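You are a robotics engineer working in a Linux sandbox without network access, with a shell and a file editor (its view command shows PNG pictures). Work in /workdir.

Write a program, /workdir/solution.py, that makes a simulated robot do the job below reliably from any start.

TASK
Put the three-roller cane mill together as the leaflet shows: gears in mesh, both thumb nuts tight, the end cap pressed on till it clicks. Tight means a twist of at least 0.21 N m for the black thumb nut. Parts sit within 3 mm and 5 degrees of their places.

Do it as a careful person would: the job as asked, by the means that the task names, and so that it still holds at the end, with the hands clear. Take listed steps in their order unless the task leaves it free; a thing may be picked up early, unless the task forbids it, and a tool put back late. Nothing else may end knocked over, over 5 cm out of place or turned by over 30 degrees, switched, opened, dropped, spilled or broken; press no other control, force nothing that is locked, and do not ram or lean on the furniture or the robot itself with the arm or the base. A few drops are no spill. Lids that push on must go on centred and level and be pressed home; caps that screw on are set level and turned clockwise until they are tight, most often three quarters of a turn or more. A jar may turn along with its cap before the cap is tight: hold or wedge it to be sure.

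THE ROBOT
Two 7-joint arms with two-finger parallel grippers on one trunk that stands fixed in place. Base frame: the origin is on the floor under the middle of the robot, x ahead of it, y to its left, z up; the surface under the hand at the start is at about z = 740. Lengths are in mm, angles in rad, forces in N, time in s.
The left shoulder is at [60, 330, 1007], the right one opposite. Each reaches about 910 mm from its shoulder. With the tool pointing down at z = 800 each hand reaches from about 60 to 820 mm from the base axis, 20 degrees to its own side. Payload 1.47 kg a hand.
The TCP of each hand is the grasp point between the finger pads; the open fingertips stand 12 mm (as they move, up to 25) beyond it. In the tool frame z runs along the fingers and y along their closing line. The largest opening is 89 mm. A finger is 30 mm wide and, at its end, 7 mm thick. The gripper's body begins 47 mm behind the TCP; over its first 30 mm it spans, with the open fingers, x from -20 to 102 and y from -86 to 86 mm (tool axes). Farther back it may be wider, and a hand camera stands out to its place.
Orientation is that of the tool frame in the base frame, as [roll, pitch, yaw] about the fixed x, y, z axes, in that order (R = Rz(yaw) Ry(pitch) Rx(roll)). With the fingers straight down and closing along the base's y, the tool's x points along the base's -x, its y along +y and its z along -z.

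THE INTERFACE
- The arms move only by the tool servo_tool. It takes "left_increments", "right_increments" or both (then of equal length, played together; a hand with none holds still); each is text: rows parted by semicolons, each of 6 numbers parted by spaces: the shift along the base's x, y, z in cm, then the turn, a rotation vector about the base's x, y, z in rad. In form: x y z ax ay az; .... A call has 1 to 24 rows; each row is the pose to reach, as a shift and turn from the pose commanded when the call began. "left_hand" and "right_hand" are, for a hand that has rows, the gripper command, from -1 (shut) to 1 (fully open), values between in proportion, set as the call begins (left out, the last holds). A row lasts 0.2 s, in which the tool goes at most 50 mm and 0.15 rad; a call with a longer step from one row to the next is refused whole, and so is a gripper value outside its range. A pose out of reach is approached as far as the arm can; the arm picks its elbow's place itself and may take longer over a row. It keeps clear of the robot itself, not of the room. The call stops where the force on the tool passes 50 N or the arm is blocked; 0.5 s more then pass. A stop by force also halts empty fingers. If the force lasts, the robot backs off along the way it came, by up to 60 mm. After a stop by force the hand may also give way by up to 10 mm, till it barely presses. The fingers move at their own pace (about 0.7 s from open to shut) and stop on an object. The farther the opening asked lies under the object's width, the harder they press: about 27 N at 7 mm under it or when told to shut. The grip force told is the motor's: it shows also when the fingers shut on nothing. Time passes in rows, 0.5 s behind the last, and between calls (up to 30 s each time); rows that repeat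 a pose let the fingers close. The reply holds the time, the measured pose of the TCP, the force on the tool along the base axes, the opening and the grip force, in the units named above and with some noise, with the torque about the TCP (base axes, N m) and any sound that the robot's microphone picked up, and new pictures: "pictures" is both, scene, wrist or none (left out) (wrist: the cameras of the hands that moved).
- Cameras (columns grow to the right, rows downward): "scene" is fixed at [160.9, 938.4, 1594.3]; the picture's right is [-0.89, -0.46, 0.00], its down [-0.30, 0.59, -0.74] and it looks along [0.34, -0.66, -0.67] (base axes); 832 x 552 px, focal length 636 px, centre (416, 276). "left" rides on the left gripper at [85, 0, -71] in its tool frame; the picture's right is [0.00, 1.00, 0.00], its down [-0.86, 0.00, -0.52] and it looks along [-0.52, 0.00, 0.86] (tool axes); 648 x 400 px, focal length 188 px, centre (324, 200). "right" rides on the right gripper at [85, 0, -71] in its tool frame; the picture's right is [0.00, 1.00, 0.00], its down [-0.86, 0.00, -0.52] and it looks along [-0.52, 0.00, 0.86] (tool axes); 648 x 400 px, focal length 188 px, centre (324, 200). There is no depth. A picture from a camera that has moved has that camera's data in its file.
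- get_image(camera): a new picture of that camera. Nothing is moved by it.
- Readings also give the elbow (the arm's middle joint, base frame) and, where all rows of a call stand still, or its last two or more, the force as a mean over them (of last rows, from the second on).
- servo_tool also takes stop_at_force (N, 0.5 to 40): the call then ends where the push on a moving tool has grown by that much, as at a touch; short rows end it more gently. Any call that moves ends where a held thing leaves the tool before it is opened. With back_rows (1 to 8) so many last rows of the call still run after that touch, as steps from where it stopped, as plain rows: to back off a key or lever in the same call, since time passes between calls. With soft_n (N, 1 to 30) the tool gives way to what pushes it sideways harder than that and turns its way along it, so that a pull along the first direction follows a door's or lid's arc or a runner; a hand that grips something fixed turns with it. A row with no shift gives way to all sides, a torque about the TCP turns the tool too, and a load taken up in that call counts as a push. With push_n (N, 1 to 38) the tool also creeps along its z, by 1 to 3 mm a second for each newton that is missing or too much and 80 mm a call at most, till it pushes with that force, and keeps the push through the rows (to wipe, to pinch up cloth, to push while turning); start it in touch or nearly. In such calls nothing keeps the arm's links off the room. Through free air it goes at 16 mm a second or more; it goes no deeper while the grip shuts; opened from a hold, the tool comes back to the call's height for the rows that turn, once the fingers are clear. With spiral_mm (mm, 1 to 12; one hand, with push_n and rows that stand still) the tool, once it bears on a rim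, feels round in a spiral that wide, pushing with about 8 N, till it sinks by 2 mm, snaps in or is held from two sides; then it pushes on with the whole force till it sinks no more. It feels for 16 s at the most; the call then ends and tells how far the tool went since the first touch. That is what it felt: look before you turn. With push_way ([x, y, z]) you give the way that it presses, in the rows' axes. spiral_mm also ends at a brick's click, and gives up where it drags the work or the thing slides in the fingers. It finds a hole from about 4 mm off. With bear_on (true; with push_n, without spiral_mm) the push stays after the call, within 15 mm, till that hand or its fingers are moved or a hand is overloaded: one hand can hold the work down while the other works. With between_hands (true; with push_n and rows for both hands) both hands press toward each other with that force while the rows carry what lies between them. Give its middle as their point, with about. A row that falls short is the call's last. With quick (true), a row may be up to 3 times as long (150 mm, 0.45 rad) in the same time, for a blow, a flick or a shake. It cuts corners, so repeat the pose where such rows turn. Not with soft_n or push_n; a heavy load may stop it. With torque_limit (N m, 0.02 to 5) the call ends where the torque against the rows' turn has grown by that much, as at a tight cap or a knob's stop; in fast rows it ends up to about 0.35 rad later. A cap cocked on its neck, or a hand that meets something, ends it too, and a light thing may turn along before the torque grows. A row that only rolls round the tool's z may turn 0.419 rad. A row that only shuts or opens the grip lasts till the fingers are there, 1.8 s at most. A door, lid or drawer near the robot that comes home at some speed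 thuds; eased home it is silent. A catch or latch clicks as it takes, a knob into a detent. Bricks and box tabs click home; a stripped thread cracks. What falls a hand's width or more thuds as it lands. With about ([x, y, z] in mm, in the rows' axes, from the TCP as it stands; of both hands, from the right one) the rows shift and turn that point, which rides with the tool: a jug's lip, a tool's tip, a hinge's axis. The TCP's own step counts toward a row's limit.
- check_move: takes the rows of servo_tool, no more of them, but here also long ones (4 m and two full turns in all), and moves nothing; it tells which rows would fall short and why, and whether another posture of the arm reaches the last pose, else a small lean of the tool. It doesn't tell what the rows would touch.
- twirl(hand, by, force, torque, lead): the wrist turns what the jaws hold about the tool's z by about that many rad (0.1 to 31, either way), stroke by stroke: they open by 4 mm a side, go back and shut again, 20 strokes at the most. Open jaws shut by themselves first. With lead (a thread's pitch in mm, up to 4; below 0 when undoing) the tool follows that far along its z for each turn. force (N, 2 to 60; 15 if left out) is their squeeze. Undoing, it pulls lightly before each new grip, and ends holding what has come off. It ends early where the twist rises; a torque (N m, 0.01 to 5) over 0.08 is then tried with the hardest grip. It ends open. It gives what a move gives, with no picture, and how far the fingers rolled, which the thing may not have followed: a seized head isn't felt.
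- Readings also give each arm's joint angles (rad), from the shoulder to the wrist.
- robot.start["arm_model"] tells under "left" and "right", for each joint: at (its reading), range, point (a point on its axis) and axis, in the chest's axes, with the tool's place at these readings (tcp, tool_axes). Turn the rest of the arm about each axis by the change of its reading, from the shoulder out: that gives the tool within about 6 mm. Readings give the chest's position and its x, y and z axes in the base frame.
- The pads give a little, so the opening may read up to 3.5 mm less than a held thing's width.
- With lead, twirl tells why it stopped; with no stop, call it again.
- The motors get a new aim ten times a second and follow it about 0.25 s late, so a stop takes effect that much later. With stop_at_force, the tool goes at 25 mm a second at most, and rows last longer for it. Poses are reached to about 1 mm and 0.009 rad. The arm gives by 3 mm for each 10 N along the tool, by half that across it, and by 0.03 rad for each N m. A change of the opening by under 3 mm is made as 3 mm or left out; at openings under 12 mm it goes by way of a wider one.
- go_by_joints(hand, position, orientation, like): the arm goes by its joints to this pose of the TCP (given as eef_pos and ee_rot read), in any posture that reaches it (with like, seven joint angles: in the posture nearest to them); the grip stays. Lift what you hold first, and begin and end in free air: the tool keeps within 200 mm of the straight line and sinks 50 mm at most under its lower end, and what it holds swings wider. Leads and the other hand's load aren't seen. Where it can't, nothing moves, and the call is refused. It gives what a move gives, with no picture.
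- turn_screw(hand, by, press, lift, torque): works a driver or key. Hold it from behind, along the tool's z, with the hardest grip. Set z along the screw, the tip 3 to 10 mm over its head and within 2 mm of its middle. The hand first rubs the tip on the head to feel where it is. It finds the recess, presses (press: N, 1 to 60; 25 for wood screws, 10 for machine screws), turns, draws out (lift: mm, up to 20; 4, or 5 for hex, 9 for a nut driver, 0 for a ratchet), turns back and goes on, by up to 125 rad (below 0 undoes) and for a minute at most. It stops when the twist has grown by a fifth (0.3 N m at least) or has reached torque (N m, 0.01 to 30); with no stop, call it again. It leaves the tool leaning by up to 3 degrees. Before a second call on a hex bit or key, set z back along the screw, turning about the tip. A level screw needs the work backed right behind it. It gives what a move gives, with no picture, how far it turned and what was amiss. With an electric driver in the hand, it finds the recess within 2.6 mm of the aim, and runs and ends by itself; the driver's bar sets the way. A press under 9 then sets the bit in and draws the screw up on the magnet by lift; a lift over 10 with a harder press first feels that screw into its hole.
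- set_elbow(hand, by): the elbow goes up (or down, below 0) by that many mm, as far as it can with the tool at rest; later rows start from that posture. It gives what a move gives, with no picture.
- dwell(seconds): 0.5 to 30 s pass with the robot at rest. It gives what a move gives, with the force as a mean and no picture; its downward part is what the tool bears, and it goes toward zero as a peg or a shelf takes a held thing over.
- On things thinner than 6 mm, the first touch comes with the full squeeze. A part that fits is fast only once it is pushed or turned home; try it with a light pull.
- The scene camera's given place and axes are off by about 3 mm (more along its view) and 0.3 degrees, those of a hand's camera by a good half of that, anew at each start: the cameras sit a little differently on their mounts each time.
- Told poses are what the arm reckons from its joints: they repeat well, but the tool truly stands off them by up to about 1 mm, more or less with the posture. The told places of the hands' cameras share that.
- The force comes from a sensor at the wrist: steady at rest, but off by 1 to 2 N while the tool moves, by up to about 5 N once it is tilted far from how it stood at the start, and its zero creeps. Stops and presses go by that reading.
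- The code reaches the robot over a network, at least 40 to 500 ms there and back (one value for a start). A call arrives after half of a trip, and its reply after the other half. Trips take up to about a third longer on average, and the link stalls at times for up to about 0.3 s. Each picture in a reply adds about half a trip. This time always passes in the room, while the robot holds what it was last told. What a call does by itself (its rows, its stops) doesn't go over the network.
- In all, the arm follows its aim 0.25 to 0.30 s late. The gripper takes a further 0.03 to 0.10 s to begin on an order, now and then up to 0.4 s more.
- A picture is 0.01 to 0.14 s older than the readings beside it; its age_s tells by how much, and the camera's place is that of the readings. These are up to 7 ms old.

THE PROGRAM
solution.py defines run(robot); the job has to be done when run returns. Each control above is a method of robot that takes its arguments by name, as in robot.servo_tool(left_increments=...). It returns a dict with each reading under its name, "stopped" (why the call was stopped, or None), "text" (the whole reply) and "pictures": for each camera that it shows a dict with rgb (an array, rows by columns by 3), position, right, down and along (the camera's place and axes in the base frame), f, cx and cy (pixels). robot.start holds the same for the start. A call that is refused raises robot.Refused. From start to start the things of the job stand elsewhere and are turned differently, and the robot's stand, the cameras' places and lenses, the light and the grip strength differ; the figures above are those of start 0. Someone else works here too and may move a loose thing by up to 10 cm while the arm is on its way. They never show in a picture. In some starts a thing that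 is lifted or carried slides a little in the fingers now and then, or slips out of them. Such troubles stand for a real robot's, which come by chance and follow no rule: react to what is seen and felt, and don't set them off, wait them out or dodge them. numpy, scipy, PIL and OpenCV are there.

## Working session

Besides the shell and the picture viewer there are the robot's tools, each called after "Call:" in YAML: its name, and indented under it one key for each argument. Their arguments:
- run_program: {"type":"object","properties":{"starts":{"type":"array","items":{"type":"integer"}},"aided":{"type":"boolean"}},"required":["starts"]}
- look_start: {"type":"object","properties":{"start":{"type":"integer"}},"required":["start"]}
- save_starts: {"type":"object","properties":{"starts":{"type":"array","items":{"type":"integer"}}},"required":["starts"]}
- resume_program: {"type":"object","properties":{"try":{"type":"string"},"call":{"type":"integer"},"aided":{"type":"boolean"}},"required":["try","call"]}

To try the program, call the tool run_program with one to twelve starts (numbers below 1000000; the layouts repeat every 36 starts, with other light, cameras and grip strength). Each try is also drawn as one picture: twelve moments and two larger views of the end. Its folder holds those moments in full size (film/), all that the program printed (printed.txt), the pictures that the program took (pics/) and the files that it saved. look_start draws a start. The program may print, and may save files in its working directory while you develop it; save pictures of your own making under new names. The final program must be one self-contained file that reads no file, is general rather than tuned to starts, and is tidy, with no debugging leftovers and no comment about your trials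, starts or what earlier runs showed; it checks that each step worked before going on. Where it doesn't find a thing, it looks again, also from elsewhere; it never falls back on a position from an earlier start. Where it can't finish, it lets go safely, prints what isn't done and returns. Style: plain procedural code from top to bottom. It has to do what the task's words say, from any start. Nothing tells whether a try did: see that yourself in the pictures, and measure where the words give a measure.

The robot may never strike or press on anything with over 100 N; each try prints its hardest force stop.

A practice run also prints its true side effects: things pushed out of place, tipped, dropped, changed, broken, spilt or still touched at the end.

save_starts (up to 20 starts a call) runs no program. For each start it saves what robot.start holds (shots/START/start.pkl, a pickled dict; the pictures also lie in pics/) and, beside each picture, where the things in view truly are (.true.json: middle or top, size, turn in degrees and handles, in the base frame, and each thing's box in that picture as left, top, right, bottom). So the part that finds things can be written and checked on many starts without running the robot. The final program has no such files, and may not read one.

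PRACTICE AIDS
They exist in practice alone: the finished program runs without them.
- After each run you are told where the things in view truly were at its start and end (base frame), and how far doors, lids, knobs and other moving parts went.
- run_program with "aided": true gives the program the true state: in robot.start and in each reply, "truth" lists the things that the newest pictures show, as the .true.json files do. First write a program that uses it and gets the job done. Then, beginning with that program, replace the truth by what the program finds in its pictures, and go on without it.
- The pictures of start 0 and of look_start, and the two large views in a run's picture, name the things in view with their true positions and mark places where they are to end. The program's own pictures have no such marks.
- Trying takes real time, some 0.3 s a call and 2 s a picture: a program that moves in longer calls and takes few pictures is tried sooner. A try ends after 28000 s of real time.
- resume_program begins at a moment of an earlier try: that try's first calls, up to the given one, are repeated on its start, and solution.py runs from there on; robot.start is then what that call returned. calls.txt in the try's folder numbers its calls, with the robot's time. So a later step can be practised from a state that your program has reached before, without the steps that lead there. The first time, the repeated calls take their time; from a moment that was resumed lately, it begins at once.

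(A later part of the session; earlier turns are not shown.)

```bash
cd /workdir; cat src/50_move.py
```

```text
# ---------------------------------------------------------------- moving the arms

def learn_arm(hand, start):
    model, chest = start['arm_model'][hand], np.array(start['chest position'])
    axes = np.array(model['axis'], float)
    ARMS[hand] = dict(at=np.array(model['at']), limits=np.array(model['range']), points=model['point'] + chest,
                      axes=axes / norm(axes, axis=1, keepdims=True), held=None,
                      tool=frame(model['tcp'] + chest, np.array(model['tool_axes']).T))
    ARMS[hand]['shoulder'] = ARMS[hand]['points'][0]


def forward(hand, joints):
    """The tool's poses for rows of joint angles, and the joints' places and axes."""
    arm, places, axes = ARMS[hand], [], []
    poses = np.tile(np.eye(4), (len(joints), 1, 1))
    for point, axis, angles in zip(arm['points'], arm['axes'], (joints - arm['at']).T):
        places.append(poses[:, :3, :3] @ point + poses[:, :3, 3])
        axes.append(poses[:, :3, :3] @ axis)
        step = np.tile(np.eye(4), (len(joints), 1, 1))
        step[:, :3, :3] = Rotation.from_rotvec(np.outer(angles, axis)).as_matrix()
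        step[:, :3, 3] = point - step[:, :3, :3] @ point
        poses = poses @ step
    return poses @ arm['tool'], np.stack(places, 1), np.stack(axes, 1)


def wrists(poses):
    return poses[..., :3, 3] - 247 * poses[..., :3, 2]


def solve_joints(hand, poses):
    """Joint angles for tool poses, with the elbow straight above the arm, and which of the poses they reach."""
    arm, poses = ARMS[hand], np.array(poses)
    way = wrists(poses) - arm['shoulder']
    joints = np.tile([0, 0.3, 0, 1.5, 0, 1.2, 0], (len(poses), 1))
    joints[:, 0] = np.arctan2(way[:, 1], way[:, 0]) * arm['axes'][0, 2]
    now, _, axes = forward(hand, joints)
    twist = now[:, :3, :3].transpose(0, 2, 1) @ poses[:, :3, :3]
    joints[:, 6] = np.arctan2(twist[:, 1, 0] - twist[:, 0, 1], twist[:, 0, 0] + twist[:, 1, 1]) * (axes[0, 6] @ now[0, :3, 2])
    for _ in range(16):
        now, places, axes = forward(hand, joints)
        error = np.c_[(poses - now)[:, :3, 3] / 300, np.cross(now[:, :3, :3], poses[:, :3, :3], axis=1).sum(2) / 2]
        moves = np.concatenate([np.cross(axes, now[:, None, :3, 3] - places) / 300, axes], 2)
        moves[:, 2] = 0
        change = (moves @ np.linalg.solve(moves.transpose(0, 2, 1) @ moves + 2e-3 * np.eye(6), error[..., None]))[..., 0]
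        joints += change / np.maximum(1, np.abs(change).max(1, keepdims=True) / 0.4)
        joints[:, :6] = np.clip(joints[:, :6], arm['limits'][:6, 0] + 0.04, arm['limits'][:6, 1] - 0.04)
    joints[:, 6] = wrap(joints[:, 6])
    apart = norm((wrists(poses) - ARMS[other_hand(hand)]['shoulder'])[:, :2], axis=1) > 260
    return joints, (np.abs(error).max(1) < 3e-3) & apart & (way[:, 0] > 0)


def spare_reach(hand, poses):
    """How much farther from the shoulder the wrist could be."""
    way, along = wrists(poses) - ARMS[hand]['shoulder'], poses[..., :3, 2]
    ahead = (way * along).sum(-1)
    return 642 - np.hypot(np.sqrt((way * way).sum(-1) - ahead ** 2) - 76, ahead)


def raised(hand, pose, height):
    """The pose at another height, drawn toward the shoulder as far as the arm's reach demands."""
    pose = shifted(pose, UP * (height - pose[2, 3]))
    inward = (ARMS[hand]['shoulder'] - pose[:3, 3]) * [1, 1, 0]
    for _ in range(100):
        if spare_reach(hand, pose) > 0:
            break
        pose = shifted(pose, 3 * inward / norm(inward))
    return pose


def grown(heights, margin):
    size = 2 * round(margin * 2 / PLAN_STEP) + 1
    return cv2.dilate(heights, cv2.getStructuringElement(cv2.MORPH_ELLIPSE, (size, size)))


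def wary_heights():
    """Heights to keep above in free air, which allow for loose parts having been moved."""
    fixed = [thing for thing in THINGS if thing['kind'] in ('bed', 'leaflet') or 'seat' in thing]
    return np.maximum(grown(height_map(), 20), cv2.dilate(height_map(*fixed), np.ones((141, 141))))


def clearance(points, poses, heights):
    """For each pose, how high the points that ride with it stay over a height map."""
    result = []
    for k in range(0, len(poses), 100):
        some = np.array(poses[k:k + 100])
        moved = points @ some[:, :3, :3].transpose(0, 2, 1) + some[:, None, :3, 3]
        result.append((moved[..., 2] - TABLE - heights[cells_of(moved)]).min(1))
    return np.concatenate(result)


def act(control, **arguments):
    NOW['reading'] = getattr(NOW['robot'], control)(**arguments)
    NOW['calls'] = NOW.get('calls', 0) + 1  #DEV
    return NOW['reading']


def tool(hand):
    return tool_pose(NOW['reading'], hand)


def gap(hand):
    return NOW['reading'][hand + '_opening']


def holding(hand):
    held = ARMS[hand]['held']
    return held is not None and abs(gap(hand) - held['width']) < 4


def laden_cloud(hand):
    """Points all over a hand and what it holds."""
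    held = ARMS[hand]['held']
    return np.vstack([hand_cloud(gap(hand))] + ([apply(held['grip'], SHAPES[held['kind']]['cloud'][::3])] if held else []))


def follow(hand, poses, step=45.0, opening=None, commanded=None, **options):
    """Leads the tool through poses, step mm a row at the most. Returns why it was stopped, or None.

    commanded is the pose last asked for, where the tool may be held off it.
    """
    path = [tool(hand) if commanded is None else commanded]
    for pose in poses:
        last = path[-1]
        shift, turn = (pose - last)[:3, 3], rot_vector(pose[:3, :3] @ last[:3, :3].T)
        count = int(max(norm(shift) / step, norm(turn) / 0.125)) + 1
        path += [frame(last[:3, 3] + shift * k / count, rot(turn * k / count) @ last[:3, :3]) for k in range(1, count + 1)]
    if opening is not None:
        options[hand + '_hand'] = float(np.clip(2 * opening / FULL_OPENING - 1, -1, 1))
    for k in range(0, len(path) - 1, 24):
        rows = [np.r_[(pose - path[k])[:3, 3] / 10, rot_vector(pose[:3, :3] @ path[k][:3, :3].T)] for pose in path[k + 1:k + 25]]
        options[hand + '_increments'] = '; '.join(' '.join('%.4f' % value for value in row) for row in rows)
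        stopped = act('servo_tool', **options)['stopped']
        if stopped:
            break
    note('  follow', hand, len(path) - 1, tool(hand), 'err', (tool(hand) - path[-1])[:3, 3], 'F', NOW['reading'][hand + '_force'], 'op', gap(hand), NOW['reading'][hand + '_gripper_force'], 'q', np.round(NOW['reading'][hand + '_joint angles'], 1), stopped or '', extra_text())  #DEV
    if ARMS[hand]['held'] and not holding(hand):
        raise RuntimeError('the %s slipped out of the fingers' % ARMS[hand]['held']['kind'])
    return stopped


def ways_along(poses):
    """How far it is to each pose from the first; a turn counts as a way too."""
    moves = np.diff(poses, axis=0)
    return np.r_[0, np.cumsum(np.maximum(norm(moves[:, :3, 3], axis=1), 130 * norm(moves[:, :3, :3], axis=(1, 2))))]


def lifted(hand, poses, points, heights):
    """A path raised till the points that ride with it clear the heights."""
    ways = ways_along(poses * [[1], [1], [0], [1]])
    for _ in range(3):
        levels = poses[:, 2, 3] + np.maximum(0, 15 - clearance(points, poses, heights))
        levels = (levels - 1.5 * np.abs(ways - ways[:, None])).max(1)
        poses = np.array([raised(hand, pose, level) for pose, level in zip(poses, levels)])
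    return poses


def low_paths(hand, even, points):
    """Paths for carrying a part, first those from which it would fall least far and onto the bare table."""
    held, heights, paths = ARMS[hand]['held'], grown(height_map(), 18), []
    aside, phase = np.cross(UP, (even[-1] - even[0])[:3, 3]), np.linspace(0, np.pi, len(even))
    for bow, sway in shift_grid(steps(0.45, 0.15), steps(0.15, 0.15))[:, :2]:
        path = even.copy()
        path[:, :3, 3] += np.outer(bow * np.sin(phase) + sway * np.sin(2 * phase), aside)
        path[1:-1, 2, 3] = TABLE
        path = lifted(hand, path, points, heights)
        part = (path @ held['grip']) @ np.r_[SHAPES[held['kind']]['middle'], 1]
        risk = 40 + part[:, 2] - TABLE + 100 * (heights[cells_of(part)] > 0) + 10 * np.maximum(0, 20 - NOW['table'][cells_of(part)])
        paths.append((risk[1:] @ np.diff(ways_along(path * [[1], [1], [0], [1]])), path))
    return [path for _, path in sorted(paths, key=lambda p: p[0])]


def travel(hand, goal, opening=None):
    """Goes over everything to a pose in free air: with a part low and slowly, else high and fast."""
    start, points, held = tool(hand), laden_cloud(hand), ARMS[hand]['held']
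    if opening is not None:
        points = np.vstack([points, hand_cloud(opening)])
    ends, roll = solve_joints(hand, [start, goal])[0], NOW['reading'][hand + '_joint angles'][6]
    ends[0, 6] = roll + wrap(ends[0, 6] - roll)
    count = int(ways_along(forward(hand, np.linspace(*ends, 41))[0])[-1] / (16 if held else 30)) + 2
    even = np.array([start, *forward(hand, np.linspace(*ends, count + 1))[0][1:-1], goal])
    for path in low_paths(hand, even, points) if held else [lifted(hand, even, points, wary_heights())]:
        if not held or solve_joints(hand, path[1:-1])[1].all():
            break
    else:
        path = lifted(hand, even, points, wary_heights())
    up, down = ([raised(hand, pose, z) for z in np.linspace(pose[2, 3], top[2, 3], int((top - pose)[2, 3] / 45) + 2)[1:]]
                for pose, top in ((start, path[0]), (goal, path[-1])))
    note('travel', hand, 'heights', np.round(path[::3, 2, 3] - TABLE).astype(int).tolist())  #DEV
    tight = clearance(points, [goal], grown(height_map(), 12))[0] < 0
    if (follow(hand, [*up, *path] + [*down[::-1], goal] * (not tight), 22 if held else 45, opening)
            or tight and follow(hand, [*down[::-1], goal], 10, stop_at_force=12)):
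        raise RuntimeError('the %s arm was stopped on its way' % hand)
    if not arrived(hand, goal) and (follow(hand, [goal], 10, stop_at_force=12) or not arrived(hand, goal)):
        raise RuntimeError('the %s arm fell short' % hand)


def arrived(hand, goal):
    miss = inv(goal) @ tool(hand)
    return norm(miss[:3, 3]) < 5 and norm(rot_vector(miss[:3, :3])) < 0.04


def look(hand):
    reply = NOW['robot'].get_image(camera=hand)
    if not ARMS[hand]['calibrated'] and gap(hand) > FULL_OPENING - 3:
        calibrate(hand, reply['pictures'][hand], NOW['reading'])
    view = hand_view(hand, reply['pictures'][hand], NOW['reading'])
    NOW['calls'], NOW['truth'] = NOW.get('calls', 0) + 1, reply.get('truth')  #DEV
    view['name'] = '%03d_%s' % (NOW['calls'], hand)  #DEV
    dev_view(view, hand)  #DEV
    return view


def outward(hand, place):
    way = place - ARMS[hand]['shoulder']
    return np.arctan2(way[1], way[0])


def park(hand):
    """Takes a hand out of the way, and unwinds its shoulder if that has twisted."""
    place = ARMS[hand]['shoulder'] + [400, 190 * np.sign(ARMS[hand]['shoulder'][1]), 60]
    pose = frame(place, hand_turn(outward(hand, place)))
    if not arrived(hand, pose):
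        travel(hand, pose)
    if twisted(hand):
        act('go_by_joints', hand=hand, position=place.tolist(), like=solve_joints(hand, [pose])[0][0].tolist(),
            orientation=Rotation.from_matrix(pose[:3, :3]).as_euler('xyz').tolist())
        note('UNWOUND', hand, tool(hand), np.round(NOW['reading'][hand + '_joint angles'], 1), NOW['reading']['stopped'])  #DEV


def twisted(hand):
    return abs(NOW['reading'][hand + '_joint angles'][2]) > 1.0


def make_way(hand):
    """Gets both arms ready for this one to work."""
    park(other_hand(hand))
    if twisted(hand):
        park(hand)


def other_hand(hand):
    return HANDS[hand == 'left']
```

```bash
cd /workdir; cat src/60_plan.py src/70_look.py
```

```text
# ---------------------------------------------------------------- choosing how to hold and where to put

def make_hold(width, point, tilt, across, depth, yaw=0.0, cost=4.0, seats=False):
    """A way to hold a part by a width: its point lies across from the pads' middle, and depth behind their tips.

    grip is the part's pose in the tool frame. seats tells whether the part can be fitted so.
    """
    turn = hand_turn(yaw, tilt)
    return dict(grip=inv(frame(point - turn @ [across, 0, finger_reach(width) - depth], turn)),
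                width=width, cost=cost, seats=seats)


def top_hold(width, floor, tilt=0.0, yaw=0.0, x=0.0, cost=0.0, seats=True):
    """A hold from above at x, with the fingertips down to floor."""
    across = max(-8, -16 * tilt)
    height = floor + 5 * np.cos(tilt) + (11 + across) * np.sin(tilt) + 4
    return make_hold(width, np.array([x, 0, height]), tilt, across, 8, yaw, cost + 4 * tilt, seats)


def side_holds(width, z, rows, x=0.0, yaw=0.0):
    """Holds across a round part's axis, for one that lies or is upside down; each row gives tilt, across and depth."""
    return [make_hold(width, np.array([x, 0, z]), *row, yaw, 4 + k / 4) for k, row in enumerate(rows)]


TILTS = (0.0, 0.25, 0.5, 0.7)
ROLLER_HOLDS = [top_hold(16, 79, tilt) for tilt in TILTS] + side_holds(
    45.4, 52, [(-0.8, 0, 14.5), (1.05, 0, 14.5), (1.57, 0, 14.5), (2.0, 0, 14.5), (2.34, 0, 14.5), (-1.15, 0, 14.5)])
HOLDS = {
    'dark roller': ROLLER_HOLDS,
    'pale roller': ROLLER_HOLDS,
    'pillar': [top_hold(24, 52, tilt) for tilt in TILTS]
    + side_holds(24, 52, [(-0.8, -7, 8), (1.05, 6, 7.5), (1.57, 0, 9), (2.1, -6, 7.5), (2.34, -7, 8)]),
    'plate': [top_hold(40, 2, tilt, 0, x, abs(x) / 20, not tilt) for tilt in TILTS for x in (0, -30, 30)],
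    'bush': [top_hold(32, 13.5)] + [top_hold(32, 8, tilt, seats=False) for tilt in TILTS[1:]]
    + side_holds(32, 17.5, [(1.57, 0, 10), (1.21, 0, 9), (2.1, -4, 9), (-1.0, -4, 9)])
    + side_holds(22, 5, [(-1.99, -9, 4.5), (np.pi, 0, 6), (-2.6, -8, 5)]),
    'nut': [top_hold(32, 4, tilt) for tilt in TILTS]
    + side_holds(31.4, 9.5, [(1.57, -5, 8), (2.1, -5, 8), (-1.0, -5, 8)])
    + side_holds(31.4, 7.5, [(-1.99, -9, 4.5), (np.pi, 0, 5.5), (-2.6, -9, 4.5)]),
    'gear': [top_hold(54.8, 1.5, tilt, k * np.pi / 6, seats=not tilt) for tilt in TILTS for k in range(3)],
    'crank': [top_hold(16, 5, tilt, np.pi, 31, seats=not tilt) for tilt in TILTS]
    + [top_hold(16, 6, tilt, yaw, 45, 2, False) for tilt in TILTS for yaw in (0, np.pi)]
    + [hold for yaw in (np.pi / 2, -np.pi / 2)
       for hold in side_holds(24, 44, [(1.05, 6, 7.5), (1.57, 0, 9), (2.1, -6, 7.5), (-1.0, -6, 7.5)], 118, yaw)],
    'cap': [top_hold(22, 3, tilt, seats=not tilt) for tilt in TILTS]
    + side_holds(22, 7, [(1.57, -6, 7), (2.1, -7, 6), (-1.0, -7, 6), (-1.99, -9, 4.5), (np.pi, 0, 7), (-2.6, -9, 4.5)]),
}
# How each part may be turned when it is put down. A squat one that is let go at a lean falls onto its foot.
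LANDINGS = {kind: [(0, 0, 0)] for kind in HOLDS}
LANDINGS.update({kind: [(0, sign * pitch, 0) for pitch in pitches for sign in (1, -1)[:1 + (0 < pitch < 3)]] for kind, pitches in (
    ('dark roller', (0, np.pi / 2)), ('pale roller', (0, np.pi / 2)), ('pillar', (0, np.pi / 2)),
    ('bush', (0, 0.42, np.pi / 2, 1.21, np.pi)), ('nut', (0, 0.6, np.pi / 2, np.pi)), ('cap', (0, 0.6, np.pi / 2, 1.77, np.pi)))})
LANDINGS['crank'] = [rot_vector(rest[:3, :3]) for rest in SHAPES['crank']['rests'][1:]]
SPARE_OPENING = 14
REGRIP = 8.0       # the cost of putting a part down and taking it anew
STROKE = 1.5       # how far a nut is turned in one grip
CRANK_WAY = heading(-0.9)  # the bed's ends are alike; the crank is put over the one to the right, as in the leaflet


def alike(pose, period, ends=(np.eye(4),)):
    """A part's pose, and those turned about its axis, or end for end, that are as good."""
    return [pose @ end @ frame(turn=UP * a) for end in ends for a in np.arange(0, 2 * np.pi - 0.01, period or np.pi / 12)]


def poses_of(thing):
    return alike(thing['pose'], SHAPES[thing['kind']]['period'], SHAPES[thing['kind']]['ends'])


def room_maps(heights):
    return [grown(heights, margin) for margin in (1.5, 4.5, 9, 15)]


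def rate(hand, poses, points, rooms, lift):
    """The cost of each tool pose, from its room among the heights and the arm's ease; inf if it can't be."""
    poses, costs = np.array(poses), np.full(len(poses), np.inf)
    above = poses.copy()
    above[:, 2, 3] += lift
    fit = np.flatnonzero((spare_reach(hand, poses) > 0) & (spare_reach(hand, above) > 0)
                         & (poses[:, 2, 2] < -0.35) & (np.abs(poses[:, 2, 1]) < 0.3))
    if len(fit):
        fit = fit[clearance(points, poses[fit], rooms[0]) > -0.5]
    if len(fit):
        joints, reached = solve_joints(hand, poses[fit])
        roll, now = joints[:, 6], NOW['reading'][hand + '_joint angles'][6]
        room = sum(clearance(points, poses[fit], heights) > -0.5 for heights in rooms[1:])
        costs[fit] = (np.array([9, 3, 1, 0])[room] + 0.2 * np.abs(roll - now) + np.maximum(0, np.abs(roll) - 2)
                      + 0.7 * np.abs(joints[:, 4]) + 3 * np.maximum(0, joints[:, 3] - 2.7) + 20 * np.abs(poses[fit, 2, 1])
                      + np.maximum(0, 1 - spare_reach(hand, above[fit]) / 12))
        costs[fit[~reached | (np.abs(roll) > 2.75)]] = np.inf
    return costs


def costs_of(hand, hold, poses, rooms, lift=50, points=np.zeros((0, 3))):
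    """The cost of each of a part's poses for a hand with that hold."""
    if 'cloud' not in hold:
        hold['cloud'] = hand_cloud(hold['width'] + SPARE_OPENING)
    return rate(hand, np.array(poses) @ inv(hold['grip']), np.vstack([hold['cloud'], points]), rooms, lift)


def cheapest(costs, poses):
    return costs.min(), poses[costs.argmin()]


def best_pick(hand, hold, thing, rooms):
    return cheapest(costs_of(hand, hold, poses_of(thing), rooms), poses_of(thing))


def seats_for(kind, x):
    """The poses in which a part is in its place on the bed."""
    yaw = np.pi / 12 if kind == 'gear' and x else 0.0
    return alike(the_bed()['pose'] @ upright(x, 0, SEAT_HEIGHTS[kind], yaw), min(SHAPES[kind]['period'], np.pi))


def roller_under(seat):
    return min((thing for thing in THINGS if thing['kind'] in SQUARES), key=lambda t: norm((t['pose'] - seat)[:2, 3]))


def on_square(seat):
    """The pose above a seat in which a gear or the crank has just slipped onto its roller's square."""
    roller = roller_under(seat)
    top = apply(roller['pose'], SQUARES[roller['kind']]['lines'][0][0])[2]
    return upright(*seat[:2, 3], top - 9, yaw_of(seat) + wrap(yaw_of(roller['pose']) - yaw_of(seat), np.pi / 2))


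def best_seat(hand, hold, kind, x, heights):
    """The cost of fitting a part so held at x, and its pose there. A nut is held aslant only where it has to be."""
    if x is None or not hold['seats'] or (kind == 'nut' and hold is not HOLDS[kind][0] and any(
            best_seat(one, HOLDS[kind][0], kind, x, heights)[0] < np.inf for one in {hand, builder()})):
        return np.inf, None
    seats, heights = seats_for(kind, x), heights.copy()
    heights[cells_of(apply(seats[0], cloud([cylinder(hold['width'] / 2, 0, 0)], 1.0)))] = 0
    rooms = room_maps(heights)
    costs = costs_of(hand, hold, seats, rooms, max(mate_height(seats[0]) + 15, mate_height(seats[0], 45)) - seats[0][2, 3])
    if kind in ('gear', 'nut'):
        turned_seats = [on_square(seat) if kind == 'gear' else seat @ frame(turn=-UP * STROKE) for seat in seats]
        costs = np.maximum(costs, costs_of(hand, hold, turned_seats, rooms, 25))
    if kind == 'crank':
        costs += [6 * (seat[:3, 0] @ CRANK_WAY < 0) for seat in seats]
    return cheapest(costs, seats)


def mate_height(seat, within=9):
    """The height of what stands on the bed at a seat."""
    return TABLE + grown(height_map(*loose()), within)[cells_of(seat[:3, 3])]


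def builder():
    """The hand nearest to the mill."""
    return min(HANDS, key=lambda hand: norm(ARMS[hand]['shoulder'] - the_bed()['pose'][:3, 3]))


def landings(hold, kind):
    """The poses about the origin in which a part so held can be put down, the most upright first."""
    shape, result = SHAPES[kind], []
    for turn in LANDINGS[kind]:
        pose = resting(shape['cloud'], turn)
        pose = shifted(pose, -apply(pose, shape['middle']) * [1, 1, 0])
        at = pose @ inv(hold['grip'])
        if at[2, 2] < -0.35 and abs(at[2, 1]) < 0.1 and apply(at, hand_cloud(hold['width'] + SPARE_OPENING))[:, 2].min() > 0:
            result.append(pose)
    return sorted(result, key=lean_of)


def onward_costs(kind, poses, rooms):
    """The cost of taking a part again at each of like poses, in a hold that gets it a stage further."""
    left = quarter_turns(poses[0])
    holds = [hold for hold in HOLDS[kind] if any(quarter_turns(pose) < left for pose in landings(hold, kind))] or HOLDS[kind][:1]
    costs = np.full(len(poses), np.inf)
    for hold in holds:
        for spin in (0, np.pi)[:1 + (SHAPES[kind]['period'] < 4)]:
            costs = np.minimum(costs, costs_of(builder(), hold, np.array(poses) @ frame(turn=UP * spin), rooms))
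    return costs


def clear_spots(hand, radius, heights):
    """Places on the table, apart from each other, that have room and are handy for this hand and the builder."""
    room, inside = depth_in(heights == 0)[::2, ::2], NOW['table'][::2, ::2]
    near, far = (norm((PLAN - ARMS[h]['shoulder'])[..., :2], axis=2) for h in (builder(), hand))
    worth = (np.minimum(room, 90) - np.maximum(0, near - 600) - np.maximum(0, 400 - near) - np.maximum(0, far - 600) / 4
             - norm(PLAN - tool(hand)[:3, 3], axis=2) / 20)
    worth[(inside < min(radius, 70) + 20) | (near > 660) | (room < 40)] = -np.inf
    spots = []
    while len(spots) < 14 and worth.max() > -np.inf:
        spots.append(PLAN[np.unravel_index(worth.argmax(), worth.shape)])
        worth[norm(PLAN - spots[-1], axis=2) < 55] = -np.inf
    return spots


def best_spot(hand, hold, kind, heights, limit=np.inf):
    """Where and how a hand best puts a part down, to be taken again: the cost from there on, and the pose."""
    shape, rooms, best = SHAPES[kind], room_maps(heights), (limit, None)
    spots = clear_spots(hand, shape['radius'], heights)
    for landing in landings(hold, kind):
        least = REGRIP * (1 + 2 * quarter_turns(landing)) + (0 < quarter_turns(landing) * abs(lean_of(landing) - np.pi / 2) < 1)
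        points = apply(hold['grip'], shape['cloud'][::3] + 2 * landing[2, :3])
        for spot in spots:
            if best[0] < least + 3:
                break
            poses = [pose @ landing for pose in alike(frame(spot), 0)]
            costs = least + costs_of(hand, hold, poses, rooms, 50, points)
            if costs.min() < best[0] and (quarter_turns(landing) or shape['period'] > 2):
                costs += onward_costs(kind, poses, rooms)
            best = min(best, cheapest(costs, poses), key=lambda b: b[0])
    return best if best[1] is not None else (np.inf, None)


def choose_hold(thing, x, hands=HANDS, limit=np.inf):
    """The hand and hold that best get a thing to its seat at x, or else to a spot on the way: cost, hand, hold."""
    best, heights = (limit, None, None), height_map(thing)
    rooms = room_maps(heights)
    for hold in sorted(HOLDS[thing['kind']], key=lambda h: h['cost']):
        for hand in hands:
            cost = hold['cost'] + (hand != builder()) + hold.get(hand + ' failed', 0)
            if cost < best[0]:
                cost += best_pick(hand, hold, thing, rooms)[0]
            if cost < best[0]:
                onward = best_seat(hand, hold, thing['kind'], x, heights)[0]
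                if REGRIP < min(onward, best[0] - cost):
                    onward = min(onward, best_spot(hand, hold, thing['kind'], heights, best[0] - cost)[0])
                best = min(best, (cost + onward, hand, hold), key=lambda b: b[0])
    return best


def in_the_way(thing, x):
    """A loose part that can be put elsewhere and without which a thing can be taken; or None."""
    points = apply(thing['pose'], SHAPES[thing['kind']]['cloud'][::5])
    for other in loose():
        if other is not thing and other['kind'] in HOLDS and distance(SHAPES[other['kind']]['solids'], other['pose'], points).min() < 70:
            forget(other)
            frees = choose_hold(thing, x)[0] < np.inf
            THINGS.append(other)
            if frees and choose_hold(other, None)[0] < np.inf:
                return other
    return None


def free_slides(thing):
    """The shifts by which a thing can slide over the table and meet nothing; one that rolls goes along its axis only."""
    points = apply(thing['pose'], SHAPES[thing['kind']]['cloud'][::3])
    taken, middle, slides = grown(height_map(thing), 4) > 0, points.mean(0), []
    rolls = quarter_turns(thing['pose']) == 1 and not SHAPES[thing['kind']]['period']
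    angles = np.arctan2(*thing['pose'][1::-1, 2]) + np.array([0, np.pi]) if rolls else np.arange(0, 6.2, np.pi / 8)
    for by in (length * heading(angle) for length in (15, 30, 45, 65, 90) for angle in angles):
        met = [taken[cells_of(points + by * k)].sum() for k in np.linspace(0, 1, 7)]
        if max(met) == met[0] and not met[-1] and NOW['table'][cells_of(middle + by)] >= min(20, NOW['table'][cells_of(middle)]):
            slides.append(by)
    return slides


def best_press(thing, by):
    """How shut fingertips best bear on the middle of a thing all through a slide: cost, hand and pose."""
    shape, rooms = SHAPES[thing['kind']], room_maps(height_map())
    points, middle = apply(thing['pose'], shape['cloud']), marks_of(shape, thing['pose'])[0][1].mean(0)
    middle[2] = points[norm((points - middle)[:, :2], axis=1) < 18, 2].max() + 2
    poses = [frame(middle + UP * 15 * np.sin(tilt), hand_turn(yaw, tilt)) @ frame(-UP * finger_reach(0))
             for tilt in TILTS[:3] for yaw in np.arange(0, 6.2, np.pi / 12)]
    leans, presses = 8 * np.array([np.pi - lean_of(pose) for pose in poses]), []
    for hand in HANDS:
        ends = rate(hand, [shifted(pose, by) for pose in poses], hand_cloud(0), room_maps(height_map(thing)), 30)
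        cost, pose = cheapest(np.maximum(rate(hand, poses, hand_cloud(0), rooms, 30), ends) + leans, poses)
        presses.append((cost, hand, pose))
    return min(presses, key=lambda press: press[0])


def best_slide(thing):
    """The shift that best gets a thing to where it can be taken, or else toward the builder's easy reach; or None."""
    rooms, best = room_maps(height_map(thing)), (np.inf, None)
    for by in free_slides(thing):
        moved = dict(thing, pose=shifted(thing['pose'], by))
        cost = 40 + abs(norm((moved['pose'][:3, 3] - ARMS[builder()]['shoulder'])[:2]) - 500) / 10
        for hold in HOLDS[thing['kind']]:
            if landings(hold, thing['kind']) and hold['cost'] < min(cost, best[0]):
                cost = min(cost, *(hold['cost'] + 4 * (hand != builder()) + best_pick(hand, hold, moved, rooms)[0] for hand in HANDS))
        if cost + norm(by) / 30 < best[0]:
            best = min(best, (cost + norm(by) / 30 + best_press(thing, by)[0], by), key=lambda b: b[0])
    return best[1]


# ---------------------------------------------------------------- keeping track of things

# Where the hands look at the table from: first high up, then lower and from other sides.
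LOOKOUTS = [
    [('right', 570, -130, 1060, 0), ('left', 540, 110, 1060, 0), ('left', 600, 400, 1060, 0), ('left', 520, 650, 1060, 0)],
    [('right', 380, -200, 980, 0), ('right', 650, -300, 980, 0), ('right', 640, -40, 980, 0.6), ('left', 360, 60, 980, -0.7),
     ('left', 640, 200, 980, -0.6), ('left', 360, 330, 980, 0), ('left', 690, 450, 980, 0.2), ('left', 370, 640, 980, 0.7),
     ('left', 600, 700, 980, 0.5)],
]


def take_stock(views):
    """Fits the known things to the views anew, and finds those that have moved or aren't known."""
    for thing in THINGS[:]:
        shape, others = SHAPES[thing['kind']], bodies(thing)
        chosen = best_views(shape, thing['pose'], views, others, 3)
        if thing['kind'] == 'bed':
            fit_mill(chosen)
        elif 'seat' not in thing and chosen:
            thing['pose'] = settle(shape, thing['pose'], chosen, others)
            note('resurvey', thing['kind'], likeness(shape, thing['pose'], chosen, others))  #DEV
            if likeness(shape, thing['pose'], chosen, others) < 0.7 * LEAST_LIKENESS[thing['kind']]:
                forget(thing)
    for kind in SHAPES:
        if lacking(kind):
            find(kind, views)
    for crank in loose():
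        if crank['kind'] == 'crank' and lacking('block') and lean_of(crank['pose']) < 0.06:
            # A crank that lies level rests on the block, and hides it.
            THINGS.append(dict(kind='block', pose=upright(*apply(crank['pose'], [108, 0, 0])[:2], TABLE, yaw_of(crank['pose']))))


def survey(views):
    """Looks over the whole table, and again from nearer if anything is missing; each survey from other places.

    For a part that is needed now even a faint likeness is taken, as it is looked at closely before it is picked up.
    """
    aside = 30 * min(NOW['surveys'], 1) * heading(2.4 * NOW['surveys'])
    NOW['surveys'] += 1
    for lookouts in LOOKOUTS:
        for hand, x, y, z, yaw in lookouts:
            make_way(hand)
            poses = [raised(hand, frame(aside + (x, y, z), hand_turn(yaw, 0.25)), z + up) for up in range(0, 150, 20)]
            travel(hand, first_free(hand, poses, FULL_OPENING), FULL_OPENING)
            views.append(look(hand))
        take_stock(views)
        note('SURVEY lacks', [kind for kind in SHAPES if lacking(kind)])  #DEV
        if not any(lacking(kind) for kind in SHAPES if kind != 'block'):
            break
    for kind in dict(next_step()):
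        if lacking(kind):
            find(kind, views, sure=0.65)
    for kind in ('bed', 'leaflet'):
        if lacking(kind):
            raise RuntimeError('the %s is not found' % kind)
    NOW.setdefault('table', table_extent())


def review(view):
    """Finds those loose things again that a close view shows to have gone from their places."""
    gone = []
    for thing in loose():
        if norm((thing['pose'][:3, 3] - view['eye'])[:2]) < 230 and thing['kind'] != 'leaflet':
            match = colour_match(SHAPES[thing['kind']], thing['pose'], [view], bodies(thing))
            if match is not None and match < 0.3: note('review', thing['kind'], match, thing['pose'])  #DEV
            if match is not None and match < 0.1:
                gone.append(thing)
    for thing in gone:
        forget(thing)
        find(thing['kind'], [view])
        if lacking(thing['kind']):
            THINGS.append(thing)


def mill_shape():
    """The bed with the parts that are fitted to it, as one shape; those that turn only hide things."""
    solids, lines = list(SHAPES['bed']['solids']), list(SHAPES['bed']['lines'])
    for thing in fitted():
        shape, firm = SHAPES[thing['kind']], thing['kind'] not in ('gear', 'crank')
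        solids += [dict(solid, mid=apply(thing['seat'], solid['mid']), edged=solid['edged'] and firm) for solid in shape['solids']]
        lines += [apply(thing['seat'], line) for line in shape['lines'] if firm]
    return dict(SHAPES['bed'], solids=solids, lines=lines, radius=200)


def move_mill(pose):
    the_bed()['pose'] = pose
    for thing in fitted():
        thing['pose'] = pose @ thing['seat']


def fit_mill(views):
    """Measures where the mill stands; it is sought farther afield only if it isn't plainly where it was."""
    shape, others = mill_shape(), [(SHAPES[thing['kind']], thing['pose']) for thing in loose()]
    before, best = the_bed()['pose'], (0.25, None)
    for reach, step, swing in ((4.5, 1.5, 0.016), (18, 2, 0.1), (108, 4, 0.25)):
        pose, _ = search(shape, shifted(before, UP * (TABLE - before[2, 3])), views[-2:],
                         shift_grid(steps(reach, step), steps(reach, step)), np.outer(steps(swing, step / 110), UP),
                         others, spacing=1.5 * step)
        pose, share = refine(shape, pose, views, [3, 3, 0.3, 0, 0, 0.02], others)
        best = max(best, (edge_scores(shape, pose, views, [pose], others)[0], pose), key=lambda b: b[0])
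        note('mill', pose, 'moved', (pose - before)[:3, 3], 'share', share, 'edges', edge_scores(shape, pose, views, [pose], others)[0])  #DEV
        [dev_draw('mill', view, [(shape, pose)]) for view in views[-1:]]  #DEV
        if best[0] > 0.47:
            break
    if best[1] is None:
        raise RuntimeError('the mill does not look as it should')
    move_mill(best[1])


def fit_square(roller, views):
    """Measures how a fitted roller's square is turned. Returns how far it stands off its place."""
    shape, others = SQUARES[roller['kind']], bodies(roller)
    views = [view for view in views if seen(view, apply(roller['pose'], ring(4, shape['top'])), others).all()]
    if not views:
        return np.zeros(3)
    pose, _ = search(shape, roller['pose'], views, shift_grid(steps(2, 0.5), steps(2, 0.5)),
                     np.outer(steps(np.pi / 4, 0.05), UP), others, spacing=1.5)
    pose, share = refine(shape, pose, views, [0.5, 0.5, 0.2, 0, 0, 0.05], others, reaches=(1, 1))
    note('square', roller['kind'], roller['seat'][0, 3], np.degrees(wrap(yaw_of(pose), np.pi / 2)), (pose - roller['pose'])[:3, 3], share, edge_scores(shape, pose, views, [pose], others))  #DEV
    dev_draw('square %d' % roller['seat'][0, 3], views[-1], [(shape, pose)], 4, 10)  #DEV
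    roller['seat'] = upright(*roller['seat'][:3, 3], yaw_of(pose) - yaw_of(the_bed()['pose']))
    roller['pose'] = the_bed()['pose'] @ roller['seat']
    return (pose - roller['pose'])[:3, 3] * [1, 1, 0]


def fit_held(hand, view):
    """Measures how a part sits in the fingers: sideways when it is freshly gripped, later how far it has slid down."""
    held, view = ARMS[hand]['held'], dict(view, hand=view['hand'][:1])
    fresh = 'gripped' not in held
    shape, before, others = SHAPES[held['kind']], view['tool'] @ held.get('gripped', held['grip']), bodies()
    axes = rot(UP * np.arctan2(-view['tool'][0, 1], view['tool'][1, 1]))
    swings = not fresh and (shape['radius'] > 45 or shape['top'] > 50)
    shifts = shift_grid(steps(4, 0.5), [0], axes=axes) if fresh else shift_grid([0], [0], np.arange(-10, 1.1, 0.5))
    pose, _ = search(shape, before, [view], shifts, np.outer(steps(0.08 * swings, 0.01), axes[:, 1]), others,
                     apply(view['tool'], UP * 14))
    spread = [2, 0.4, 0.1] if fresh else [0.6 if swings else 0.15, 0.3, 3]
    spread += [0.004, 0.03 if swings else 0.004, 0.05 * (0 < shape['period'] != np.pi)]
    pose, share = refine(shape, pose, [view], spread, others, axes, before if fresh else None, (1.5, 1.5, 1, 1))
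    note('held', 'fresh' * fresh, held['kind'], 'change', (apply(pose, apply(inv(inv(view['tool']) @ before), UP * 14)) - apply(view['tool'], UP * 14)) @ axes, np.degrees(rot_vector(pose[:3, :3] @ before[:3, :3].T) @ axes), 'share', share, 'edges', edge_scores(shape, pose, [view], [pose], others)[0])  #DEV
    dev_draw('held', view, [(shape, pose)])  #DEV
    held['grip'] = inv(view['tool']) @ pose
    held.setdefault('gripped', held['grip'])


def is_seated(thing, view):
    """Whether a fitted part is seen down in its seat."""
    shape, others = SHAPES[thing['kind']], bodies(thing)
    pose, _ = search(shape, thing['pose'], [view], shift_grid([0], [0], np.arange(-2, 16, 0.5)), others=others)
    pose, _ = refine(shape, pose, [view], [0.2, 0.2, 2, 0, 0, 0.03 * (shape['period'] > 0)], others, reaches=(1.5, 1, 1))
    note('SEATED', thing['kind'], (pose - thing['pose'])[:3, 3], np.degrees(wrap(yaw_of(pose) - yaw_of(thing['pose']))), 'like', likeness(shape, pose, [view], others))  #DEV
    dev_draw('seated', view, [(shape, pose)])  #DEV
    return (pose - thing['pose'])[2, 3] < 8 and likeness(shape, pose, [view], others) > 0.2


def first_free(hand, poses, opening=None):
    """The first of the poses that a hand can take up in free air."""
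    points = np.vstack([laden_cloud(hand), hand_cloud(opening or gap(hand))])
    heights = grown(height_map(), 18) if ARMS[hand]['held'] else wary_heights()
    joints, reached = solve_joints(hand, poses)
    fit = (clearance(points, poses, heights) > 15) & reached & (np.abs(joints[:, 6]) < 2.9)
    if not fit.any():
        raise RuntimeError('the %s hand gets no view' % hand)
    return poses[fit.argmax()]


def look_from_above(hand, target, height, turn=None, opening=None):
    """A picture with the camera over a target, about height above it, and if it can be with the hand so turned."""
    turns = [hand_turn(outward(hand, target) + aside) for aside in (0, 1.6, -1.6, 2.6)]
    poses = [frame(target + UP * height - turn @ ARMS[hand]['mount'][:3, 3], turn) for turn in [turn] * (turn is not None) + turns]
    poses = [raised(hand, pose, pose[2, 3] + up) for pose in poses for up in range(0, 300, 15)]
    travel(hand, first_free(hand, poses, opening), opening)
    return look(hand)
```

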